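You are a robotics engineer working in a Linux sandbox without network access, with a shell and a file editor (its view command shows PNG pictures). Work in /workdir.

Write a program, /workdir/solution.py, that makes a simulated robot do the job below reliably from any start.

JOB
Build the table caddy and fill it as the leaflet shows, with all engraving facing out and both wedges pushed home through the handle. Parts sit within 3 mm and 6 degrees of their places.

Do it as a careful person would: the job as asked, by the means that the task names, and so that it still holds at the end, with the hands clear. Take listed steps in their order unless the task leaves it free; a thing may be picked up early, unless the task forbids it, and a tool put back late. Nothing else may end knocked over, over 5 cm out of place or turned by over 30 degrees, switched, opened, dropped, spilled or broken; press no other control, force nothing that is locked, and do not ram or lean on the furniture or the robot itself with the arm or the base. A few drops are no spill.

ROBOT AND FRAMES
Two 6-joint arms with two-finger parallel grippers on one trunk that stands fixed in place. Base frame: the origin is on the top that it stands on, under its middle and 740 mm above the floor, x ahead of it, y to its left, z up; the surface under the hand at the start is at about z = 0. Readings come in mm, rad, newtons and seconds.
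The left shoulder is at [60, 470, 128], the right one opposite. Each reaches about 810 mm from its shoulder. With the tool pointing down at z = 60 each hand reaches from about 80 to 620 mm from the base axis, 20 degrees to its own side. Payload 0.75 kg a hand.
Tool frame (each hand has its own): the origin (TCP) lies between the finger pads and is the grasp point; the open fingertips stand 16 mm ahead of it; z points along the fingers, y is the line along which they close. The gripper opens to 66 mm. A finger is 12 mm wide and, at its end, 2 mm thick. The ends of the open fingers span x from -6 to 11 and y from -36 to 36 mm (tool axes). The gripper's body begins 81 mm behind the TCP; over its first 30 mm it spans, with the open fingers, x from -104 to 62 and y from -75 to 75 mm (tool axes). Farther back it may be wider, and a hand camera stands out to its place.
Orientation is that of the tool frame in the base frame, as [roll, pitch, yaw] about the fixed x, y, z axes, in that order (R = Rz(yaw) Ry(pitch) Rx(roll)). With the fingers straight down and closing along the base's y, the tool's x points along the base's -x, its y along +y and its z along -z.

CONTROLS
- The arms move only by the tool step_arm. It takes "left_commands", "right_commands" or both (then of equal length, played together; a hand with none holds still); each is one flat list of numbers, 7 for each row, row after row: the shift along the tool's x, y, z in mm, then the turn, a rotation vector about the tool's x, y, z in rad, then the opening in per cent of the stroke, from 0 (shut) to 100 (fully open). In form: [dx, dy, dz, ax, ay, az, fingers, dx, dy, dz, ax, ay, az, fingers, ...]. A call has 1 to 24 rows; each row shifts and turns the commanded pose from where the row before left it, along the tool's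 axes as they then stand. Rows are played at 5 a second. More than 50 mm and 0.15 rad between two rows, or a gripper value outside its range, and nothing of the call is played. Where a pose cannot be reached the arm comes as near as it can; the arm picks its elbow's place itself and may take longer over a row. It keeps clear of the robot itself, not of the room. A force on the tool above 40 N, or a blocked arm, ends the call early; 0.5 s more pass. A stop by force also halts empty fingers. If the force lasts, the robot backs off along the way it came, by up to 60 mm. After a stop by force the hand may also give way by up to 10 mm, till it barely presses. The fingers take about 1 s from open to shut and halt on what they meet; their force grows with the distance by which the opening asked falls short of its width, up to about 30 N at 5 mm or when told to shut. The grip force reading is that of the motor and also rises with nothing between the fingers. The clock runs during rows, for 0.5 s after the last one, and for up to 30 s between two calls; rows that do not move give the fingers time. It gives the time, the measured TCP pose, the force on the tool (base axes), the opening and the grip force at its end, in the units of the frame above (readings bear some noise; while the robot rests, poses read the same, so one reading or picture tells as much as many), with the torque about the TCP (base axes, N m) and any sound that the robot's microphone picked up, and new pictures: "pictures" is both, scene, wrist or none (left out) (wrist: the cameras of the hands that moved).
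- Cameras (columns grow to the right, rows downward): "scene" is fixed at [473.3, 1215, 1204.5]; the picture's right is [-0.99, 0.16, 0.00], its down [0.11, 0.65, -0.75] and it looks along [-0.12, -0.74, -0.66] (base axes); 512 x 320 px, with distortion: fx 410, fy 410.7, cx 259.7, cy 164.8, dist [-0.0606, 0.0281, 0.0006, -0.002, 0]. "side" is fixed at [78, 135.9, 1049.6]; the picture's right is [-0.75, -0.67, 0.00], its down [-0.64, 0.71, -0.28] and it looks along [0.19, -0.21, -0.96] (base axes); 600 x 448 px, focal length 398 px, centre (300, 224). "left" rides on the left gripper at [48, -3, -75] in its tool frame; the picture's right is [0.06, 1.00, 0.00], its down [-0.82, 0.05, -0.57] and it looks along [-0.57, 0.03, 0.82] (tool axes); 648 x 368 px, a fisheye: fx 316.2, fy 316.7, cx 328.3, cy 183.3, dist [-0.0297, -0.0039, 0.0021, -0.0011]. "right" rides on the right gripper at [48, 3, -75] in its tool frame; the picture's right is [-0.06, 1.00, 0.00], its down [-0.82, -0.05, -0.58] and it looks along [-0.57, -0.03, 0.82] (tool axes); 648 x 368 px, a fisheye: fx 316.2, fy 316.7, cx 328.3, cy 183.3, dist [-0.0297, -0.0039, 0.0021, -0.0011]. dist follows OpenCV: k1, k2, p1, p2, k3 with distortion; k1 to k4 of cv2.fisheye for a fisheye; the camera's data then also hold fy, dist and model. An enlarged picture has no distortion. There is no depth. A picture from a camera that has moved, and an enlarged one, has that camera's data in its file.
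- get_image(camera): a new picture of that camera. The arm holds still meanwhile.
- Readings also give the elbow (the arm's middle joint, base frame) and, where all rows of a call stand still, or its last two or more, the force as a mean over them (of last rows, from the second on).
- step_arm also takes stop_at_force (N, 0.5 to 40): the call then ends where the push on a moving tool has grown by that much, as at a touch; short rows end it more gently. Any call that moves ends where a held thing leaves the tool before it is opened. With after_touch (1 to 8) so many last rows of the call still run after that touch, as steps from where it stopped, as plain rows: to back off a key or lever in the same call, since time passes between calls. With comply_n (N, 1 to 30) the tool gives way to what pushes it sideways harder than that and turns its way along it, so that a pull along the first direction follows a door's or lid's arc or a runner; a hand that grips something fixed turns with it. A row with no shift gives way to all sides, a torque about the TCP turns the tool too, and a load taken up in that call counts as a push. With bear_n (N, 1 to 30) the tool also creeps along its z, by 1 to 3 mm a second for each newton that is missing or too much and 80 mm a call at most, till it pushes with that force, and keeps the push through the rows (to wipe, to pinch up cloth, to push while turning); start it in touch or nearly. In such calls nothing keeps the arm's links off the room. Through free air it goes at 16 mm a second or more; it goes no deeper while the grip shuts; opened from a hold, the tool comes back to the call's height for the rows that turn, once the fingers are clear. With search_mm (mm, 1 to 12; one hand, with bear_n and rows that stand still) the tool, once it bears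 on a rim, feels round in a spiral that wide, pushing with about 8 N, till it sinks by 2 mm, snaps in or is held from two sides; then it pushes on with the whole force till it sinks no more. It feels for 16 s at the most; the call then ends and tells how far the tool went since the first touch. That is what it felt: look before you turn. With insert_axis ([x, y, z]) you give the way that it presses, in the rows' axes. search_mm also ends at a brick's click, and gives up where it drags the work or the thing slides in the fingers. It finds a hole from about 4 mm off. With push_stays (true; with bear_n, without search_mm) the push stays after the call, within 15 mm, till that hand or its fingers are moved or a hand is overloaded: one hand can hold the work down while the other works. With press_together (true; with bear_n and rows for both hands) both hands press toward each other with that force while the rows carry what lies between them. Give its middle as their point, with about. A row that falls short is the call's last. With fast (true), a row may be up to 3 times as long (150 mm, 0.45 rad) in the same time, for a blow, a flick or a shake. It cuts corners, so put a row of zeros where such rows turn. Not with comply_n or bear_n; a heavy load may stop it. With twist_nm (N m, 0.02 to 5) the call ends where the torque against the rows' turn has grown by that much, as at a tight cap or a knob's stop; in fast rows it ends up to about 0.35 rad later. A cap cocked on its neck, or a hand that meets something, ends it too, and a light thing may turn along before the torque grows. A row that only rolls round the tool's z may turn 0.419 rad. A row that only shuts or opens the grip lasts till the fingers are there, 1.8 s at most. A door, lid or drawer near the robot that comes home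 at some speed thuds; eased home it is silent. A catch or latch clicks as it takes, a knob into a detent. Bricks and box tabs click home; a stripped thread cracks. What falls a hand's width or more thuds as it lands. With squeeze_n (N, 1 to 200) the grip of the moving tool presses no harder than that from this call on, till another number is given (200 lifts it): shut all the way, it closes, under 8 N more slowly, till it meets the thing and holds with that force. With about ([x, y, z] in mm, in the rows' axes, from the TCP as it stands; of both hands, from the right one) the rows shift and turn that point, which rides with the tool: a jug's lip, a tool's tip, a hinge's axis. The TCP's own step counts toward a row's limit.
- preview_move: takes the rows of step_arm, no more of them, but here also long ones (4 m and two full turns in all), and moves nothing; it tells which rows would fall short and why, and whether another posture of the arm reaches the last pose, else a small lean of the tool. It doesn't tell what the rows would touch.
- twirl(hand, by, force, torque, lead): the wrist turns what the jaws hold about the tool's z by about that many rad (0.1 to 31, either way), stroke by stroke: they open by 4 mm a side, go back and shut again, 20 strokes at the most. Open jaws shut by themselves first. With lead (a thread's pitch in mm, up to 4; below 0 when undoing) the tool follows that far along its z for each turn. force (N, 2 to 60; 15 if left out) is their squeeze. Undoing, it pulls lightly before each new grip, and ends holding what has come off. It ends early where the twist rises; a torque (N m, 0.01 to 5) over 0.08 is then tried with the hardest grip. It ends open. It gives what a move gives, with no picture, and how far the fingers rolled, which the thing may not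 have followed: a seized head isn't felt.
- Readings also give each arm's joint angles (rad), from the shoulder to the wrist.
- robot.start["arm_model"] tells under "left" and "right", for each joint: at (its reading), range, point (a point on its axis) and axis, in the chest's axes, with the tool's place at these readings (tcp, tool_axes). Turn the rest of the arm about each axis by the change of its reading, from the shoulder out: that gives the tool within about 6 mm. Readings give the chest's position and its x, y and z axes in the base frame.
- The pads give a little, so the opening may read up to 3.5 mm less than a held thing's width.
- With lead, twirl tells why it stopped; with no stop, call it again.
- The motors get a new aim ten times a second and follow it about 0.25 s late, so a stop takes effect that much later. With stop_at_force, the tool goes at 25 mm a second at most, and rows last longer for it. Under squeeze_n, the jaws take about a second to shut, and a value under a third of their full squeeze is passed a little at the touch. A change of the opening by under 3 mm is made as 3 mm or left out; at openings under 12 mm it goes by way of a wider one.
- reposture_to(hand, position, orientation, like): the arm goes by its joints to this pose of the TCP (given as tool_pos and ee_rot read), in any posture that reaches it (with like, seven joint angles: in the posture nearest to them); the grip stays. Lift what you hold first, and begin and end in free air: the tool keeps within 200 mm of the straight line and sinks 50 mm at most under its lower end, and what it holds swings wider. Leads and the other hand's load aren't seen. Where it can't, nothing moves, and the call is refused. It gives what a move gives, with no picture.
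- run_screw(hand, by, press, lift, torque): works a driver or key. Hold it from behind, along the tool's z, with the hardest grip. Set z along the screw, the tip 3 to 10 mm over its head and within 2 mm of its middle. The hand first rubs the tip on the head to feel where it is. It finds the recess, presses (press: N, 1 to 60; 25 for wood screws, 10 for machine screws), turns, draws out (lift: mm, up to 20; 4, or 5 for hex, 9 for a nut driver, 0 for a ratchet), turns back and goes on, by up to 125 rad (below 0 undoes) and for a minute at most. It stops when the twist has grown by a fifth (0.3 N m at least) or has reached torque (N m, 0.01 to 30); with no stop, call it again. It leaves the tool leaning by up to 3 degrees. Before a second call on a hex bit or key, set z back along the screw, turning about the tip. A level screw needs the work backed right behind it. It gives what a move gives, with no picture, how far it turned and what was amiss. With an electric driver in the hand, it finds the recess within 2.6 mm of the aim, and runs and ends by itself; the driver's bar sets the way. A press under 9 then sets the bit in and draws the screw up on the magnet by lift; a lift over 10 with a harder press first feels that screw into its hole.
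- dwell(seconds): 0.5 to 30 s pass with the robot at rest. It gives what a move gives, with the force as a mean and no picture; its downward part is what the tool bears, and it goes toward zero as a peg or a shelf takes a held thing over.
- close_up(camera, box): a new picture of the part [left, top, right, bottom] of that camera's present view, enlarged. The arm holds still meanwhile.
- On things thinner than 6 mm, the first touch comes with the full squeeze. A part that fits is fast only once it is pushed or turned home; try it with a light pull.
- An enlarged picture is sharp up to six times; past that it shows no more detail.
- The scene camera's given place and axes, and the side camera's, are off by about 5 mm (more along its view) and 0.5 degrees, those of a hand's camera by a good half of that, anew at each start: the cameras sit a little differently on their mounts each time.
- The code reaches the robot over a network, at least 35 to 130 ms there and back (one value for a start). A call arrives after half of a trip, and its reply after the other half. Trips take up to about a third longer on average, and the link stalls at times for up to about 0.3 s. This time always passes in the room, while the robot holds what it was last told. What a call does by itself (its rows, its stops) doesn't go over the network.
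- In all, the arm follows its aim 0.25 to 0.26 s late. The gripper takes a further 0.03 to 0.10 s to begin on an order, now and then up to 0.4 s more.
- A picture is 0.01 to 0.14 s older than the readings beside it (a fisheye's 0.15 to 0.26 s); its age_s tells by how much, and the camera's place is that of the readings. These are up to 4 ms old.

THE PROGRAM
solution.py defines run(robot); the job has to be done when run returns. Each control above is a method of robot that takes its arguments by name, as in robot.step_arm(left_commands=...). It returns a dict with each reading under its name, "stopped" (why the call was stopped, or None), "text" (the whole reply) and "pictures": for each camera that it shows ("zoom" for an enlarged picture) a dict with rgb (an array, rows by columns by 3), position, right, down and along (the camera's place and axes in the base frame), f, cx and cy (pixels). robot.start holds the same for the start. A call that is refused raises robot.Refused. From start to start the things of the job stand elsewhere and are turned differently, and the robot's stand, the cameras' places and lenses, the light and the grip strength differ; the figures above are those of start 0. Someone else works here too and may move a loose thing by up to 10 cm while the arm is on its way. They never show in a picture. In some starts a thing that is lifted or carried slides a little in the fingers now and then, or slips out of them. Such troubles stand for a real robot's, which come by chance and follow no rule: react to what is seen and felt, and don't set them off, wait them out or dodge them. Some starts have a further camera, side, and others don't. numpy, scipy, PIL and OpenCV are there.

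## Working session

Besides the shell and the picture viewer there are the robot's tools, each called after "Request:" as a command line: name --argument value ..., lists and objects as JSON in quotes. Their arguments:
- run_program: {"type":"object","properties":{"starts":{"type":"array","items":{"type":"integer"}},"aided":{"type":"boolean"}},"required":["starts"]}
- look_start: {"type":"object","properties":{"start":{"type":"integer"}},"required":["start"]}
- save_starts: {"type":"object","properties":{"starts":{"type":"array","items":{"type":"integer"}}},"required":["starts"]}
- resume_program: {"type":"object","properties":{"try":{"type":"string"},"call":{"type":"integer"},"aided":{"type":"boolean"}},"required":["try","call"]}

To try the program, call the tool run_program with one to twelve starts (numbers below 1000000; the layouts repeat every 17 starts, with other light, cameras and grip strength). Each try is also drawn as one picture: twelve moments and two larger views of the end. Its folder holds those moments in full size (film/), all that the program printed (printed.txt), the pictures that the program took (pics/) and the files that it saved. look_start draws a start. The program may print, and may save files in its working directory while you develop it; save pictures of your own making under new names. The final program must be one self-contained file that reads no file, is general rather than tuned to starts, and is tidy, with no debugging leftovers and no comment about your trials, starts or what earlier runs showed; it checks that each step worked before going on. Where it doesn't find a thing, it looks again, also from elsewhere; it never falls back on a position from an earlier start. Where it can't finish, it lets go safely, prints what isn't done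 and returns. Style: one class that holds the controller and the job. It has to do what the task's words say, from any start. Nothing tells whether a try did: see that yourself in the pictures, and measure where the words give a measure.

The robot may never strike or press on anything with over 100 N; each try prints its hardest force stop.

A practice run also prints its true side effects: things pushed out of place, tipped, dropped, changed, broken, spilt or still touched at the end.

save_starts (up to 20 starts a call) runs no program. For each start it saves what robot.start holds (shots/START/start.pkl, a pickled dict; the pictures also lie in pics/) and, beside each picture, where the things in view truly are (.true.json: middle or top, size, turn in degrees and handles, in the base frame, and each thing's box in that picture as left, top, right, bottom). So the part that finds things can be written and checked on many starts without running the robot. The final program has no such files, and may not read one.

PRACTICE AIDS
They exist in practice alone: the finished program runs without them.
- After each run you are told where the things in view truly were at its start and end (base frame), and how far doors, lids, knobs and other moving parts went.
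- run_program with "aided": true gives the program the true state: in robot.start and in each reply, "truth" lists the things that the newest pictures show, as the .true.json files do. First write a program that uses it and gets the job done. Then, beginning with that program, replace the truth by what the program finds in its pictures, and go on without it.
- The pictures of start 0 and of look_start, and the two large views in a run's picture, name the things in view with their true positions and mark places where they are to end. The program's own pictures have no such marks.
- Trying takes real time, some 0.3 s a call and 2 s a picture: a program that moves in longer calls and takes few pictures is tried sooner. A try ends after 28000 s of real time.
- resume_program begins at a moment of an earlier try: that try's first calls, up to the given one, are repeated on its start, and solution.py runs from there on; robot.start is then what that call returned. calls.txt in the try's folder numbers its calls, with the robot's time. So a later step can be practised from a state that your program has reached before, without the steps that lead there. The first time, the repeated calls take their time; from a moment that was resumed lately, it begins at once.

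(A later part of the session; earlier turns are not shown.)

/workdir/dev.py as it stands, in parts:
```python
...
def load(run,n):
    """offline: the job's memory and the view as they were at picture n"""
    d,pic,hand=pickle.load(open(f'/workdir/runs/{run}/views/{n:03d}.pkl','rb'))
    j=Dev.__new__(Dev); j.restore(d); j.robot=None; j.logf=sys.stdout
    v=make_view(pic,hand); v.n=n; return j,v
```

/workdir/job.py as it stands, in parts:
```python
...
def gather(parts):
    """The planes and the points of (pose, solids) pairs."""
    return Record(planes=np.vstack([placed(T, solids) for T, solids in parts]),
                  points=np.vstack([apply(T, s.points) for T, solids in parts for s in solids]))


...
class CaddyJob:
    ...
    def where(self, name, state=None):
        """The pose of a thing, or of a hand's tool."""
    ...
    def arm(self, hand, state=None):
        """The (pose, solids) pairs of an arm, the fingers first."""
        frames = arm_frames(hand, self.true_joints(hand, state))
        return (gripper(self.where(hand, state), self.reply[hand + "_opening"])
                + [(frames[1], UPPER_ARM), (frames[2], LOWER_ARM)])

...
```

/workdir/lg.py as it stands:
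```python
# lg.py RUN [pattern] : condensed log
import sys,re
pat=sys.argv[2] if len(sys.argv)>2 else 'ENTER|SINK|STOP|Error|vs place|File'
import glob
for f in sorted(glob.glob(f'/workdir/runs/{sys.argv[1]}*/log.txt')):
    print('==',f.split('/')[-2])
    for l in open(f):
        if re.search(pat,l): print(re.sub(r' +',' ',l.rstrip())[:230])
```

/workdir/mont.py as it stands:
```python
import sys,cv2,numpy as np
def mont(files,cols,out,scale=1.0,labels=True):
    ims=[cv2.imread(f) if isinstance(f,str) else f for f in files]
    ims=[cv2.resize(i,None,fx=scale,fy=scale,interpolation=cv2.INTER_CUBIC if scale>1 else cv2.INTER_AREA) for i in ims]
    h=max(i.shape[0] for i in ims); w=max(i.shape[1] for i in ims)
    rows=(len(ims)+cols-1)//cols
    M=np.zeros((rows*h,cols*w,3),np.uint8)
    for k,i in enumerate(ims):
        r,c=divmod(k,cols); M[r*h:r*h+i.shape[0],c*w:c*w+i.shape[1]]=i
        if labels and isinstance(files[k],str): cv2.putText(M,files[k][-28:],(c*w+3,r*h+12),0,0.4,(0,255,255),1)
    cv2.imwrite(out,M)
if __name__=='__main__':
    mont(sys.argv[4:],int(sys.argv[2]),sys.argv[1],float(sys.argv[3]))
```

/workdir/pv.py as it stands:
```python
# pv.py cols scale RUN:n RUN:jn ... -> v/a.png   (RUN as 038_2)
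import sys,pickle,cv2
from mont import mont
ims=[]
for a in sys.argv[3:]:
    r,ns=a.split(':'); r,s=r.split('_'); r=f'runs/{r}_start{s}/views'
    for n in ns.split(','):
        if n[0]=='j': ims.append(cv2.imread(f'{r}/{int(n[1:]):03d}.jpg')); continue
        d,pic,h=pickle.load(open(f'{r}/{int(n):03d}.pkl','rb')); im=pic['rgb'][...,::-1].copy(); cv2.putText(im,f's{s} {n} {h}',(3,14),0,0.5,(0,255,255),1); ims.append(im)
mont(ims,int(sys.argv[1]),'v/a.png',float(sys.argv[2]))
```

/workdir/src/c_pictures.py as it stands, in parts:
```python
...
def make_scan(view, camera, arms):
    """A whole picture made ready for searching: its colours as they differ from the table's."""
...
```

Request:
run_program --starts '[1,2,5,6,7,8,11,13]' --aided true

```text
start 1: the program ran to its end; ended at 417 s after 145 calls; force stops 0; side effects: none; picture: runs/039_start1/film.png
truly, at the start (base frame, mm): caddy base middle [211.0, 57.0, 5.0], turned -91.0 degrees; caddy end wall middle [190.0, 295.0, 40.0], turned -90.0 degrees; engraved caddy wall middle [300.0, 295.0, 37.0], turned -90.0 degrees; caddy end wall middle [245.0, 295.0, 40.0], turned -90.0 degrees; engraved caddy wall middle [355.0, 295.0, 37.0], turned -90.0 degrees; caddy handle middle [410.0, 295.0, 75.0], turned -90.0 degrees; ketchup bottle middle [502.0, -330.0, 73.0], turned -72.0 degrees; mustard bottle middle [496.0, -191.0, 73.0], turned 78.0 degrees; salt shaker middle [458.0, -467.0, 44.0], turned -108.0 degrees; pepper shaker middle [393.0, -265.0, 44.0], turned -115.0 degrees; toothpick dispenser middle [105.0, -142.0, 44.0], turned -102.0 degrees; caddy deck middle [265.0, -240.0, 23.0], turned -90.0 degrees; caddy wedge middle [395.0, 13.0, 24.0], turned -90.0 degrees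; caddy wedge middle [395.0, -52.0, 24.0], turned -90.0 degrees; menu plaque middle [395.0, 100.0, 64.0], turned -90.0 degrees; caddy leaflet middle [549.0, 89.0, 133.0], turned -90.0 degrees
truly, at the end (base frame, mm): caddy base middle [222.0, 11.0, 5.0], turned 180.0 degrees; caddy end wall middle [190.0, 295.0, 40.0], turned -90.0 degrees; engraved caddy wall middle [300.0, 295.0, 37.0], turned -90.0 degrees; caddy end wall middle [245.0, 295.0, 40.0], turned -90.0 degrees; engraved caddy wall middle [355.0, 295.0, 37.0], turned -90.0 degrees; caddy handle middle [410.0, 295.0, 75.0], turned -90.0 degrees; ketchup bottle middle [502.0, -330.0, 73.0], turned -72.0 degrees; mustard bottle middle [496.0, -191.0, 73.0], turned 78.0 degrees; salt shaker middle [458.0, -467.0, 44.0], turned -108.0 degrees; pepper shaker middle [393.0, -265.0, 44.0], turned -115.0 degrees; toothpick dispenser middle [105.0, -142.0, 44.0], turned -102.0 degrees; caddy deck middle [265.0, -240.0, 23.0], turned -90.0 degrees; caddy wedge middle [395.0, 13.0, 24.0], turned -90.0 degrees; caddy wedge middle [395.0, -52.0, 24.0], turned -90.0 degrees; menu plaque middle [395.0, 100.0, 64.0], turned -90.0 degrees; caddy leaflet middle [549.0, 89.0, 133.0], turned -90.0 degrees

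start 2: the program ran to its end; ended at 281 s after 116 calls; force stops 0; side effects: none; picture: runs/039_start2/film.png
truly, at the start (base frame, mm): caddy base middle [246.0, -108.0, 5.0], turned 177.0 degrees; caddy end wall middle [240.0, 245.0, 40.0], turned -90.0 degrees; engraved caddy wall middle [350.0, 245.0, 37.0], turned -90.0 degrees; caddy end wall middle [295.0, 245.0, 40.0], turned -90.0 degrees; engraved caddy wall middle [405.0, 245.0, 37.0], turned -90.0 degrees; caddy handle middle [460.0, 245.0, 75.0], turned -90.0 degrees; ketchup bottle middle [427.0, -200.0, 73.0], turned 3.0 degrees; mustard bottle middle [447.0, -294.0, 73.0], turned -135.0 degrees; salt shaker middle [198.0, -488.0, 44.0], turned 79.0 degrees; pepper shaker middle [519.0, -356.0, 44.0], turned -3.0 degrees; toothpick dispenser middle [553.0, -485.0, 44.0], turned -138.0 degrees; caddy deck middle [261.0, -254.0, 22.0], turned -103.0 degrees; caddy wedge middle [445.0, -37.0, 24.0], turned -90.0 degrees; caddy wedge middle [445.0, -102.0, 24.0], turned -90.0 degrees; menu plaque middle [445.0, 50.0, 64.0], turned -90.0 degrees; caddy leaflet middle [609.0, 30.0, 133.0], turned -89.0 degrees
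truly, at the end (base frame, mm): caddy base middle [225.0, 17.0, 5.0], turned 179.0 degrees; caddy end wall middle [240.0, 245.0, 40.0], turned -90.0 degrees; engraved caddy wall middle [350.0, 245.0, 37.0], turned -90.0 degrees; caddy end wall middle [295.0, 245.0, 40.0], turned -90.0 degrees; engraved caddy wall middle [405.0, 245.0, 37.0], turned -90.0 degrees; caddy handle middle [460.0, 245.0, 75.0], turned -90.0 degrees; ketchup bottle middle [427.0, -200.0, 73.0], turned 3.0 degrees; mustard bottle middle [447.0, -294.0, 73.0], turned -135.0 degrees; salt shaker middle [198.0, -488.0, 44.0], turned 79.0 degrees; pepper shaker middle [519.0, -356.0, 44.0], turned -3.0 degrees; toothpick dispenser middle [553.0, -485.0, 44.0], turned -138.0 degrees; caddy deck middle [261.0, -253.0, 22.0], turned -104.0 degrees; caddy wedge middle [445.0, -37.0, 24.0], turned -90.0 degrees; caddy wedge middle [445.0, -102.0, 24.0], turned -90.0 degrees; menu plaque middle [445.0, 50.0, 64.0], turned -90.0 degrees

start 5: the program ran to its end; ended at 284 s after 126 calls; force stops 0; side effects: none; picture: runs/039_start5/film.png
truly, at the start (base frame, mm): caddy base middle [150.0, -31.0, 5.0], turned 93.0 degrees; caddy end wall middle [240.0, 245.0, 40.0], turned -90.0 degrees; engraved caddy wall middle [350.0, 245.0, 37.0], turned -90.0 degrees; caddy end wall middle [295.0, 245.0, 40.0], turned -90.0 degrees; engraved caddy wall middle [405.0, 245.0, 37.0], turned -90.0 degrees; caddy handle middle [460.0, 245.0, 75.0], turned -90.0 degrees; ketchup bottle middle [584.0, -405.0, 73.0], turned 20.0 degrees; mustard bottle middle [277.0, 60.0, 73.0], turned 72.0 degrees; salt shaker middle [546.0, -254.0, 44.0], turned 37.0 degrees; pepper shaker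 middle [423.0, -436.0, 44.0], turned -69.0 degrees; toothpick dispenser middle [276.0, -485.0, 44.0], turned 117.0 degrees; caddy deck middle [315.0, -290.0, 23.0], turned -90.0 degrees; caddy wedge middle [445.0, -37.0, 24.0], turned -90.0 degrees; caddy wedge middle [445.0, -102.0, 24.0], turned -90.0 degrees; menu plaque middle [445.0, 50.0, 64.0], turned -90.0 degrees; caddy leaflet middle [608.0, 6.0, 133.0], turned -92.0 degrees
truly, at the end (base frame, mm): caddy base middle [220.0, 7.0, 5.0], turned 179.0 degrees; caddy end wall middle [240.0, 245.0, 40.0], turned -90.0 degrees; engraved caddy wall middle [350.0, 245.0, 37.0], turned -90.0 degrees; caddy end wall middle [295.0, 245.0, 40.0], turned -90.0 degrees; engraved caddy wall middle [405.0, 245.0, 37.0], turned -90.0 degrees; caddy handle middle [460.0, 245.0, 75.0], turned -90.0 degrees; ketchup bottle middle [584.0, -405.0, 73.0], turned 20.0 degrees; mustard bottle middle [520.0, -522.0, 73.0], turned -7.0 degrees; salt shaker middle [546.0, -254.0, 44.0], turned 37.0 degrees; pepper shaker middle [423.0, -436.0, 44.0], turned -69.0 degrees; toothpick dispenser middle [276.0, -485.0, 44.0], turned 117.0 degrees; caddy deck middle [315.0, -290.0, 23.0], turned -90.0 degrees; caddy wedge middle [445.0, -37.0, 24.0], turned -90.0 degrees; caddy wedge middle [445.0, -102.0, 24.0], turned -90.0 degrees; menu plaque middle [445.0, 50.0, 64.0], turned -90.0 degrees

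start 6: the program ran to its end; ended at 356 s after 158 calls; force stops 0; side effects: none; picture: runs/039_start6/film.png
truly, at the start (base frame, mm): caddy base middle [195.0, -42.0, 5.0], turned -95.0 degrees; caddy end wall middle [240.0, 245.0, 40.0], turned -90.0 degrees; engraved caddy wall middle [350.0, 245.0, 37.0], turned -90.0 degrees; caddy end wall middle [295.0, 245.0, 40.0], turned -90.0 degrees; engraved caddy wall middle [405.0, 245.0, 37.0], turned -90.0 degrees; caddy handle middle [460.0, 245.0, 75.0], turned -90.0 degrees; ketchup bottle middle [337.0, 15.0, 73.0], turned 16.0 degrees; mustard bottle middle [365.0, 97.0, 73.0], turned 63.0 degrees; salt shaker middle [209.0, -469.0, 44.0], turned 28.0 degrees; pepper shaker middle [490.0, -248.0, 44.0], turned 155.0 degrees; toothpick dispenser middle [349.0, -578.0, 44.0], turned -80.0 degrees; caddy deck middle [315.0, -290.0, 23.0], turned -90.0 degrees; caddy wedge middle [445.0, -37.0, 24.0], turned -90.0 degrees; caddy wedge middle [445.0, -102.0, 24.0], turned -90.0 degrees; menu plaque middle [445.0, 50.0, 64.0], turned -90.0 degrees; caddy leaflet middle [607.0, 18.0, 133.0], turned -92.0 degrees
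truly, at the end (base frame, mm): caddy base middle [227.0, 13.0, 5.0], turned -178.0 degrees; caddy end wall middle [240.0, 245.0, 40.0], turned -90.0 degrees; engraved caddy wall middle [350.0, 245.0, 37.0], turned -90.0 degrees; caddy end wall middle [295.0, 245.0, 40.0], turned -90.0 degrees; engraved caddy wall middle [405.0, 245.0, 37.0], turned -90.0 degrees; caddy handle middle [460.0, 245.0, 75.0], turned -90.0 degrees; ketchup bottle middle [439.0, -503.0, 73.0], turned 90.0 degrees; mustard bottle middle [480.0, -383.0, 73.0], turned 11.0 degrees; salt shaker middle [209.0, -469.0, 44.0], turned 28.0 degrees; pepper shaker middle [490.0, -248.0, 44.0], turned 155.0 degrees; toothpick dispenser middle [349.0, -578.0, 44.0], turned -80.0 degrees; caddy deck middle [315.0, -290.0, 23.0], turned -90.0 degrees; caddy wedge middle [445.0, -37.0, 24.0], turned -90.0 degrees; caddy wedge middle [445.0, -102.0, 24.0], turned -90.0 degrees; menu plaque middle [445.0, 50.0, 64.0], turned -90.0 degrees

start 7: the program ran to its end; ended at 292 s after 124 calls; force stops 0; side effects: none; picture: runs/039_start7/film.png
truly, at the start (base frame, mm): caddy base middle [195.0, 27.0, 5.0], turned -22.0 degrees; caddy end wall middle [240.0, 295.0, 40.0], turned -90.0 degrees; engraved caddy wall middle [350.0, 295.0, 37.0], turned -90.0 degrees; caddy end wall middle [295.0, 295.0, 40.0], turned -90.0 degrees; engraved caddy wall middle [405.0, 295.0, 37.0], turned -90.0 degrees; caddy handle middle [460.0, 295.0, 75.0], turned -90.0 degrees; ketchup bottle middle [631.0, -218.0, 73.0], turned 4.0 degrees; mustard bottle middle [393.0, -60.0, 73.0], turned 88.0 degrees; salt shaker middle [488.0, -155.0, 44.0], turned -13.0 degrees; pepper shaker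 middle [195.0, -203.0, 44.0], turned -85.0 degrees; toothpick dispenser middle [413.0, -338.0, 44.0], turned -73.0 degrees; caddy deck middle [315.0, -240.0, 23.0], turned -90.0 degrees; caddy wedge middle [445.0, 13.0, 24.0], turned -90.0 degrees; caddy wedge middle [445.0, -52.0, 24.0], turned -90.0 degrees; menu plaque middle [445.0, 100.0, 64.0], turned -90.0 degrees; caddy leaflet middle [604.0, 106.0, 133.0], turned -92.0 degrees
truly, at the end (base frame, mm): caddy base middle [224.0, 14.0, 5.0], turned -1.0 degrees; caddy end wall middle [240.0, 295.0, 40.0], turned -90.0 degrees; engraved caddy wall middle [350.0, 295.0, 37.0], turned -90.0 degrees; caddy end wall middle [295.0, 295.0, 40.0], turned -90.0 degrees; engraved caddy wall middle [405.0, 295.0, 37.0], turned -90.0 degrees; caddy handle middle [460.0, 295.0, 75.0], turned -90.0 degrees; ketchup bottle middle [631.0, -218.0, 73.0], turned 4.0 degrees; mustard bottle middle [451.0, -478.0, 73.0], turned 35.0 degrees; salt shaker middle [488.0, -155.0, 44.0], turned -13.0 degrees; pepper shaker middle [195.0, -203.0, 44.0], turned -85.0 degrees; toothpick dispenser middle [413.0, -338.0, 44.0], turned -73.0 degrees; caddy deck middle [315.0, -240.0, 23.0], turned -90.0 degrees; caddy wedge middle [445.0, 13.0, 24.0], turned -90.0 degrees; caddy wedge middle [445.0, -52.0, 24.0], turned -90.0 degrees; menu plaque middle [445.0, 100.0, 64.0], turned -90.0 degrees; caddy leaflet middle [604.0, 106.0, 133.0], turned -92.0 degrees

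start 8: the program ran to its end; ended at 208 s after 59 calls; force stops 0; side effects: none; picture: runs/039_start8/film.png
truly, at the start (base frame, mm): caddy base middle [214.0, -71.0, 5.0], turned -32.0 degrees; caddy end wall middle [240.0, 245.0, 40.0], turned -90.0 degrees; engraved caddy wall middle [350.0, 245.0, 37.0], turned -90.0 degrees; caddy end wall middle [295.0, 245.0, 40.0], turned -90.0 degrees; engraved caddy wall middle [405.0, 245.0, 37.0], turned -90.0 degrees; caddy handle middle [460.0, 245.0, 75.0], turned -90.0 degrees; ketchup bottle middle [427.0, -198.0, 73.0], turned -115.0 degrees; mustard bottle middle [561.0, -242.0, 73.0], turned 0.0 degrees; salt shaker middle [497.0, -388.0, 44.0], turned -108.0 degrees; pepper shaker middle [338.0, -531.0, 44.0], turned -107.0 degrees; toothpick dispenser middle [388.0, -316.0, 44.0], turned -14.0 degrees; caddy deck middle [236.0, -239.0, 19.0], turned -105.0 degrees; caddy wedge middle [445.0, -37.0, 24.0], turned -90.0 degrees; caddy wedge middle [445.0, -102.0, 24.0], turned -90.0 degrees; menu plaque middle [445.0, 50.0, 64.0], turned -90.0 degrees; caddy leaflet middle [599.0, 59.0, 133.0], turned -88.0 degrees
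truly, at the end (base frame, mm): caddy base middle [214.0, -71.0, 5.0], turned -32.0 degrees; caddy end wall middle [240.0, 245.0, 40.0], turned -90.0 degrees; engraved caddy wall middle [350.0, 245.0, 37.0], turned -90.0 degrees; caddy end wall middle [295.0, 245.0, 40.0], turned -90.0 degrees; engraved caddy wall middle [405.0, 245.0, 37.0], turned -90.0 degrees; caddy handle middle [460.0, 245.0, 75.0], turned -90.0 degrees; ketchup bottle middle [427.0, -198.0, 73.0], turned -115.0 degrees; mustard bottle middle [561.0, -242.0, 73.0], turned 0.0 degrees; salt shaker middle [497.0, -388.0, 44.0], turned -108.0 degrees; pepper shaker middle [338.0, -531.0, 44.0], turned -107.0 degrees; toothpick dispenser middle [388.0, -316.0, 44.0], turned -14.0 degrees; caddy deck middle [236.0, -239.0, 19.0], turned -105.0 degrees; caddy wedge middle [445.0, -37.0, 24.0], turned -90.0 degrees; caddy wedge middle [445.0, -102.0, 24.0], turned -90.0 degrees; menu plaque middle [445.0, 50.0, 64.0], turned -90.0 degrees; caddy leaflet middle [599.0, 59.0, 133.0], turned -88.0 degrees

start 11: the program ran to its end; ended at 314 s after 123 calls; force stops 0; side effects: none; picture: runs/039_start11/film.png
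truly, at the start (base frame, mm): caddy base middle [209.0, 40.0, 5.0], turned -124.0 degrees; caddy end wall middle [190.0, 295.0, 40.0], turned -90.0 degrees; engraved caddy wall middle [300.0, 295.0, 37.0], turned -90.0 degrees; caddy end wall middle [245.0, 295.0, 40.0], turned -90.0 degrees; engraved caddy wall middle [355.0, 295.0, 37.0], turned -90.0 degrees; caddy handle middle [410.0, 295.0, 75.0], turned -90.0 degrees; ketchup bottle middle [608.0, -355.0, 73.0], turned 85.0 degrees; mustard bottle middle [375.0, -220.0, 73.0], turned -105.0 degrees; salt shaker middle [338.0, -499.0, 44.0], turned -125.0 degrees; pepper shaker middle [543.0, -396.0, 44.0], turned 22.0 degrees; toothpick dispenser middle [434.0, -397.0, 44.0], turned 73.0 degrees; caddy deck middle [265.0, -240.0, 23.0], turned -90.0 degrees; caddy wedge middle [395.0, 13.0, 24.0], turned -90.0 degrees; caddy wedge middle [395.0, -52.0, 24.0], turned -90.0 degrees; menu plaque middle [395.0, 100.0, 64.0], turned -90.0 degrees; caddy leaflet middle [540.0, 75.0, 133.0], turned -94.0 degrees
truly, at the end (base frame, mm): caddy base middle [226.0, 14.0, 5.0], turned -178.0 degrees; caddy end wall middle [190.0, 295.0, 40.0], turned -90.0 degrees; engraved caddy wall middle [300.0, 295.0, 37.0], turned -90.0 degrees; caddy end wall middle [245.0, 295.0, 40.0], turned -90.0 degrees; engraved caddy wall middle [355.0, 295.0, 37.0], turned -90.0 degrees; caddy handle middle [410.0, 295.0, 75.0], turned -90.0 degrees; ketchup bottle middle [608.0, -355.0, 73.0], turned 85.0 degrees; mustard bottle middle [375.0, -220.0, 73.0], turned -105.0 degrees; salt shaker middle [338.0, -499.0, 44.0], turned -125.0 degrees; pepper shaker middle [543.0, -396.0, 44.0], turned 22.0 degrees; toothpick dispenser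 middle [434.0, -397.0, 44.0], turned 73.0 degrees; caddy deck middle [265.0, -240.0, 23.0], turned -90.0 degrees; caddy wedge middle [395.0, 13.0, 24.0], turned -90.0 degrees; caddy wedge middle [395.0, -52.0, 24.0], turned -90.0 degrees; menu plaque middle [395.0, 100.0, 64.0], turned -90.0 degrees; caddy leaflet middle [540.0, 75.0, 133.0], turned -94.0 degrees

start 13: the program did not end by itself; ended at 120 s after 52 calls; force stops 0; side effects: none; picture: runs/039_start13/film.png
truly, at the start (base frame, mm): caddy base middle [256.0, -44.0, 5.0], turned 106.0 degrees; caddy end wall middle [240.0, 245.0, 40.0], turned -90.0 degrees; engraved caddy wall middle [350.0, 245.0, 37.0], turned -90.0 degrees; caddy end wall middle [295.0, 245.0, 40.0], turned -90.0 degrees; engraved caddy wall middle [405.0, 245.0, 37.0], turned -90.0 degrees; caddy handle middle [460.0, 245.0, 75.0], turned -90.0 degrees; ketchup bottle middle [459.0, -411.0, 73.0], turned 154.0 degrees; mustard bottle middle [417.0, -564.0, 21.0], turned 146.0 degrees; salt shaker middle [415.0, -329.0, 44.0], turned -177.0 degrees; pepper shaker middle [459.0, -570.0, 44.0], turned -15.0 degrees; toothpick dispenser middle [116.0, -261.0, 44.0], turned -95.0 degrees; caddy deck middle [315.0, -290.0, 23.0], turned -90.0 degrees; caddy wedge middle [445.0, -37.0, 24.0], turned -90.0 degrees; caddy wedge middle [445.0, -102.0, 24.0], turned -90.0 degrees; menu plaque middle [445.0, 50.0, 64.0], turned -90.0 degrees; caddy leaflet middle [613.0, -41.0, 133.0], turned -90.0 degrees
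truly, at the end (base frame, mm): caddy base middle [256.0, -44.0, 5.0], turned 106.0 degrees; caddy end wall middle [240.0, 245.0, 40.0], turned -90.0 degrees; engraved caddy wall middle [350.0, 245.0, 37.0], turned -90.0 degrees; caddy end wall middle [295.0, 245.0, 40.0], turned -90.0 degrees; engraved caddy wall middle [405.0, 245.0, 37.0], turned -90.0 degrees; caddy handle middle [460.0, 245.0, 75.0], turned -90.0 degrees; ketchup bottle middle [459.0, -411.0, 73.0], turned 154.0 degrees; mustard bottle middle [417.0, -564.0, 21.0], turned 146.0 degrees; salt shaker middle [415.0, -329.0, 44.0], turned -177.0 degrees; pepper shaker middle [459.0, -570.0, 44.0], turned -15.0 degrees; toothpick dispenser middle [116.0, -261.0, 44.0], turned -95.0 degrees; caddy deck middle [315.0, -290.0, 23.0], turned -90.0 degrees; caddy wedge middle [445.0, -37.0, 24.0], turned -90.0 degrees; caddy wedge middle [445.0, -102.0, 24.0], turned -90.0 degrees; menu plaque middle [445.0, 50.0, 64.0], turned -90.0 degrees
```

```bash
cd /workdir; python3 lg.py 039 "CONFIRM.*False|NOTE|Error|STOP|INK|BASE|CHECK.*False|SEARCH \w+ 0.[0-4]|cpu" | cut -c1-130; tail -n 4 runs/039_start13/printed.txt; tail -n 3 runs/039_start13/log.txt | cut -c1-150; free -m | head -2
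```

```text
== 039_start1
[9] SEARCH base 0.22 [409. 19. 5.] -71 up 1 0.8s
[13] CONFIRM base False [409.1 19.1 5.4] 109.5 tilt 0.0
[22] SEARCH base 0.4 [472. -16. 5.] 3 up 3 2.5s
[29] CONFIRM base False [472.2 -16. 5.4] -177.5 tilt 0.0
[34] SEARCH base 0.33 [525. -1. 5.] 95 up 5 4.1s
[34] CONFIRM base False [524.6 -1. 5.4] 94.8 tilt 0.0
[47] SEARCH base 0.38 [439. 14. 5.] 91 up 7 6.3s
[55] CONFIRM base False [439.1 14.4 5.4] 90.8 tilt 0.0
[66] SEARCH base 0.33 [253. 258. 5.] 86 up 9 7.6s
[66] CONFIRM base False [252.8 258.1 5.4] 86.1 tilt 0.0
[92] SEARCH base 0.39 [473. -14. 5.] -175 up 11 10.0s
[107] CONFIRM base False [472.7 -14.5 5.4] -174.9 tilt 0.0
[120] SEARCH base 0.47 [230. 289. 5.] -89 up 13 10.6s
[136] CONFIRM base False [229.6 289.5 5.4] -88.9 tilt 0.0
[142] SEARCH base 0.45 [208. 52. 5.] 92 up 15 12.2s
[269] SEARCH deck 0.35 [ 267. -306. 22.] -89 up 10 7.9s
[282] CONFIRM deck False [ 267.3 -306. 22. ] 91.2 tilt 0.0
[294] SEARCH deck 0.38 [ 264. -243. 22.] -90 up 12 9.3s
[321] SEARCH toothpicks 0.39 [ 107. -142. 43.] -164 up 12 2.5s
[392] BASE False [ 224. 10. -180.]
[397] BASE True [223. 11. 180.]
[402] INK far long wall 51 0.534
[405] INK near long wall 52 0.522
[409] INK plaque 53 0.336
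[416] cpu 118
== 039_start11
[161] CONFIRM pepper False [ 540.5 -403.6 44. ] -113.7 tilt 0.0
[176] CONFIRM pepper False [ 570.5 -152.5 44. ] 121.9 tilt 0.0
[196] CONFIRM pepper False [434. 299.9 44. ] -118.1 tilt 0.0
[209] SEARCH pepper 0.47 [ 369. -249. 44.] -116 up 16 3.3s
[218] CONFIRM pepper False [ 368.5 -249. 44. ] -116.4 tilt 0.0
[287] BASE False [ 226. 11. -179.]
[294] BASE True [ 226. 10. -179.]
[300] INK far long wall 44 0.536
[302] INK near long wall 45 0.525
[306] INK plaque 46 0.339
[314] cpu 71
== 039_start13
== 039_start2
[213] NOTE the fingers missed the base | slide_base slide_base close_on
[254] BASE False [224. 14. 180.]
[261] BASE True [224. 16. 179.]
[266] INK far long wall 35 0.521
[270] INK near long wall 36 0.506
[273] INK plaque 37 0.337
[281] cpu 49
== 039_start5
[8] SEARCH base 0.45 [143. -30. 5.] 93 up 1 1.2s
[170] NOTE aside mustard
[221] SINK mustard 10 True [-1.4 -0.4 -0.4] F [0.9, 0.5, 2.9] base [147. -31. 93.]
[223] SINK mustard 0 True [ 1.6 -0.9 1.2] F [1.4, -0.4, 8.2] base [147. -31. 93.]
[261] BASE False [218. 7. 179.]
[266] BASE True [217. 7. 180.]
[271] INK far long wall 37 0.516
[274] INK near long wall 38 0.504
[277] INK plaque 39 0.333
[284] cpu 50
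== 039_start6
[189] NOTE aside ketchup
[234] SINK ketchup 10 True [-0.7 -0.2 -1.9] F [2.0, -0.5, 1.9] base [194. -43. -94.]
[236] SINK ketchup 0 True [-0.5 -0.4 -0.6] F [0.8, -0.3, 4.0] base [194. -43. -94.]
[245] NOTE aside mustard
[286] SINK mustard 10 True [-1. 0.2 -1.7] F [1.3, 1.0, 1.7] base [194. -43. -94.]
[289] SINK mustard 0 True [-0.1 0.1 0.3] F [0.9, 0.4, 3.9] base [194. -43. -94.]
[330] BASE False [ 226. 10. -179.]
[338] BASE True [ 226. 12. -178.]
[343] INK far long wall 43 0.518
[346] INK near long wall 44 0.508
[349] INK plaque 45 0.335
[356] cpu 55
== 039_start7
[158] SEARCH pepper 0.48 [ 176. -214. 44.] -112 up 10 2.3s
[180] NOTE aside mustard
[224] SINK mustard 10 True [-0.6 -0.1 -3.2] F [1.4, 0.9, 1.4] base [190. 25. 157.]
[227] SINK mustard 0 True [ 0.8 -0.3 -1.2] F [-0.2, -0.7, 1.4] base [190. 25. 157.]
[269] BASE False [219. 10. 179.]
[275] BASE True [219. 11. 179.]
[280] INK far long wall 37 0.518
[283] INK near long wall 38 0.497
[287] INK plaque 39 0.346
[292] cpu 49
== 039_start8
[14] SEARCH base 0.32 [146. -64. 5.] 51 up 1 0.7s
[17] CONFIRM base False [146.2 -63.9 5.4] -128.8 tilt 0.0
[33] SEARCH base 0.33 [278. 241. 5.] -88 up 3 2.7s
[39] CONFIRM base False [278.2 241.2 5.4] -87.7 tilt 0.0
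[51] SEARCH base 0.29 [277. 211. 5.] 96 up 5 4.1s
[51] CONFIRM base False [276.5 210.6 5.4] 96.2 tilt 0.0
[73] SEARCH base 0.33 [247. 241. 5.] -87 up 7 5.9s
[73] CONFIRM base False [246.9 240.7 5.4] -87.5 tilt 0.0
[92] SEARCH base 0.3 [ 260. -280. 5.] 169 up 9 7.2s
[110] CONFIRM base False [ 259.5 -279.7 5.4] 168.5 tilt 0.0
[129] SEARCH base 0.28 [446. -6. 5.] 122 up 11 8.3s
[146] CONFIRM base False [446.1 -6.2 5.4] 121.7 tilt 0.0
[160] SEARCH base 0.31 [267. 215. 5.] -94 up 13 10.2s
[160] CONFIRM base False [267.4 214.6 5.4] -93.9 tilt 0.0
[178] SEARCH base 0.35 [272. 249. 5.] -93 up 15 12.3s
[178] CONFIRM base False [271.7 248.6 5.4] -93.1 tilt 0.0
 raise RuntimeError(f"the {name} isn't found")
RuntimeError: the base isn't found
[208] cpu 61
[120] fit 21 right rough {'base': (0.99, 324), 'handle': (0.89, 83), 'second end wall': (0.98, 82), 'far long wall': (0.78, 200), 'near long wall': (0
[120] scan 21 ((330, -300), 'right')
[120] SEARCH leaflet 0.68 [616. -42.   0.] 0 up 10 1.4s
               total        used        free      shared  buff/cache   available
Mem:            3984         360        3432          13         417        3624
```

```bash
cd /workdir; grep -B3 -m1 "CONFIRM pepper" runs/039_start11/log.txt | cut -c1-120;  grep -B14 -m1 "missed" runs/039_start2/log.txt | cut -c1-150; python3 pv.py 3 0.65 039_1:1 039_8:1 039_2:1 039_11:j25 039_2:j28,j29 ; python3 - <<'E'
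from dev import *
for r in ('039_start1','039_start8','039_start2','039_start5'):
    j,v=load(r,1); sc=make_scan(v,j.where('right camera'),gather(j.arm('right')[:2]).planes)
    t=sc.tones; m=(t[...,0]>0.1)&(t[...,1]>0.25)&(t[...,2]>0.2)
    print(r,np.percentile(t[m],[10,50,90],axis=0).T.ravel(),np.median(v.rgb[m],0),np.median(v.rgb[np.abs(t).max(2)<.05],0))
E
```

```text
[161] fit 26 right rough {'pepper': (0.52, 110)} 0.11s
[161] fit 26 right rough {'pepper': (0.6, 110)} 0.12s
[161] fit 26 right rough {} 0.01s
[161] CONFIRM pepper False [ 540.5 -403.6   44. ] -113.7 tilt 0.0
[176] left off [-0.66  0.02 -0.23  0.48 -1.37 -1.78] flex [-0.24  0.46  1.21  3.79] mount [-1.04 -1.57  2.47  0.14  0.1   0.05] +- [0.65 0.62 0.73] pl
[176] right off [ 0.18 -0.15  0.02 -1.5   0.65 -2.13] flex [ 0.36  0.36 -0.28  3.17] mount [ 0.97  1.53  1.41  0.17 -0.13 -0.15] +- [0.57 0.6  0.8 ] p
[176] MARK surveyed call 66
[188] watch left [-72, 20, 290, 0] True got -73 23 290
[188] fit 28 left rough {'base': (0.91, 522), 'deck': (0.93, 717)} 0.33s
[188] CHECK base 0 True [ 244.7 -109.9    5.2]
[196] fit 29 left rough {'base': (0.97, 201), 'deck': (0.94, 178)} 0.26s
[201]    run left err [ 3.96 -1.04  6.  ] [-0.78 -0.37  0.18] q [ 0.32 -0.57 -0.14  0.17 -0.14  0.1 ] F [0.8, -1.0, 1.4]
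[201]       miss 4.25
[204]    run left err [ 0.26 -0.07 -0.08] [ 0.17 -0.01 -0.24] q [ 0.01  0.16 -0.29  0.05  0.29  0.24] F [0.3, -0.4, 2.0]
[204]       miss 0.27
[204] fit 30 left rough {'base': (0.99, 119), 'deck': (0.97, 97)} 0.22s
[204]       miss 1.12
[208] opening 0.0 16.8
[213] NOTE the fingers missed the base | slide_base slide_base close_on
039_start1 [0.1  0.15 0.26 0.31 0.56 0.63 0.23 0.37 0.45] [253.79 229.15 149.55] [145.07 158.39 174.14]
039_start8 [0.12 0.14 0.28 0.27 0.46 0.55 0.28 0.45 0.46] [254.32 250.1  169.16] [140.5  158.46 171.69]
039_start2 [0.28 0.3  0.33 0.31 0.58 0.61 0.27 0.46 0.49] [228.97 190.05 115.35] [104.83 117.99 127.68]
039_start5 [0.27 0.32 0.33 0.4  0.61 0.64 0.24 0.39 0.46] [202.03 179.18 112.2 ] [ 96.96 119.23 139.  ]
```

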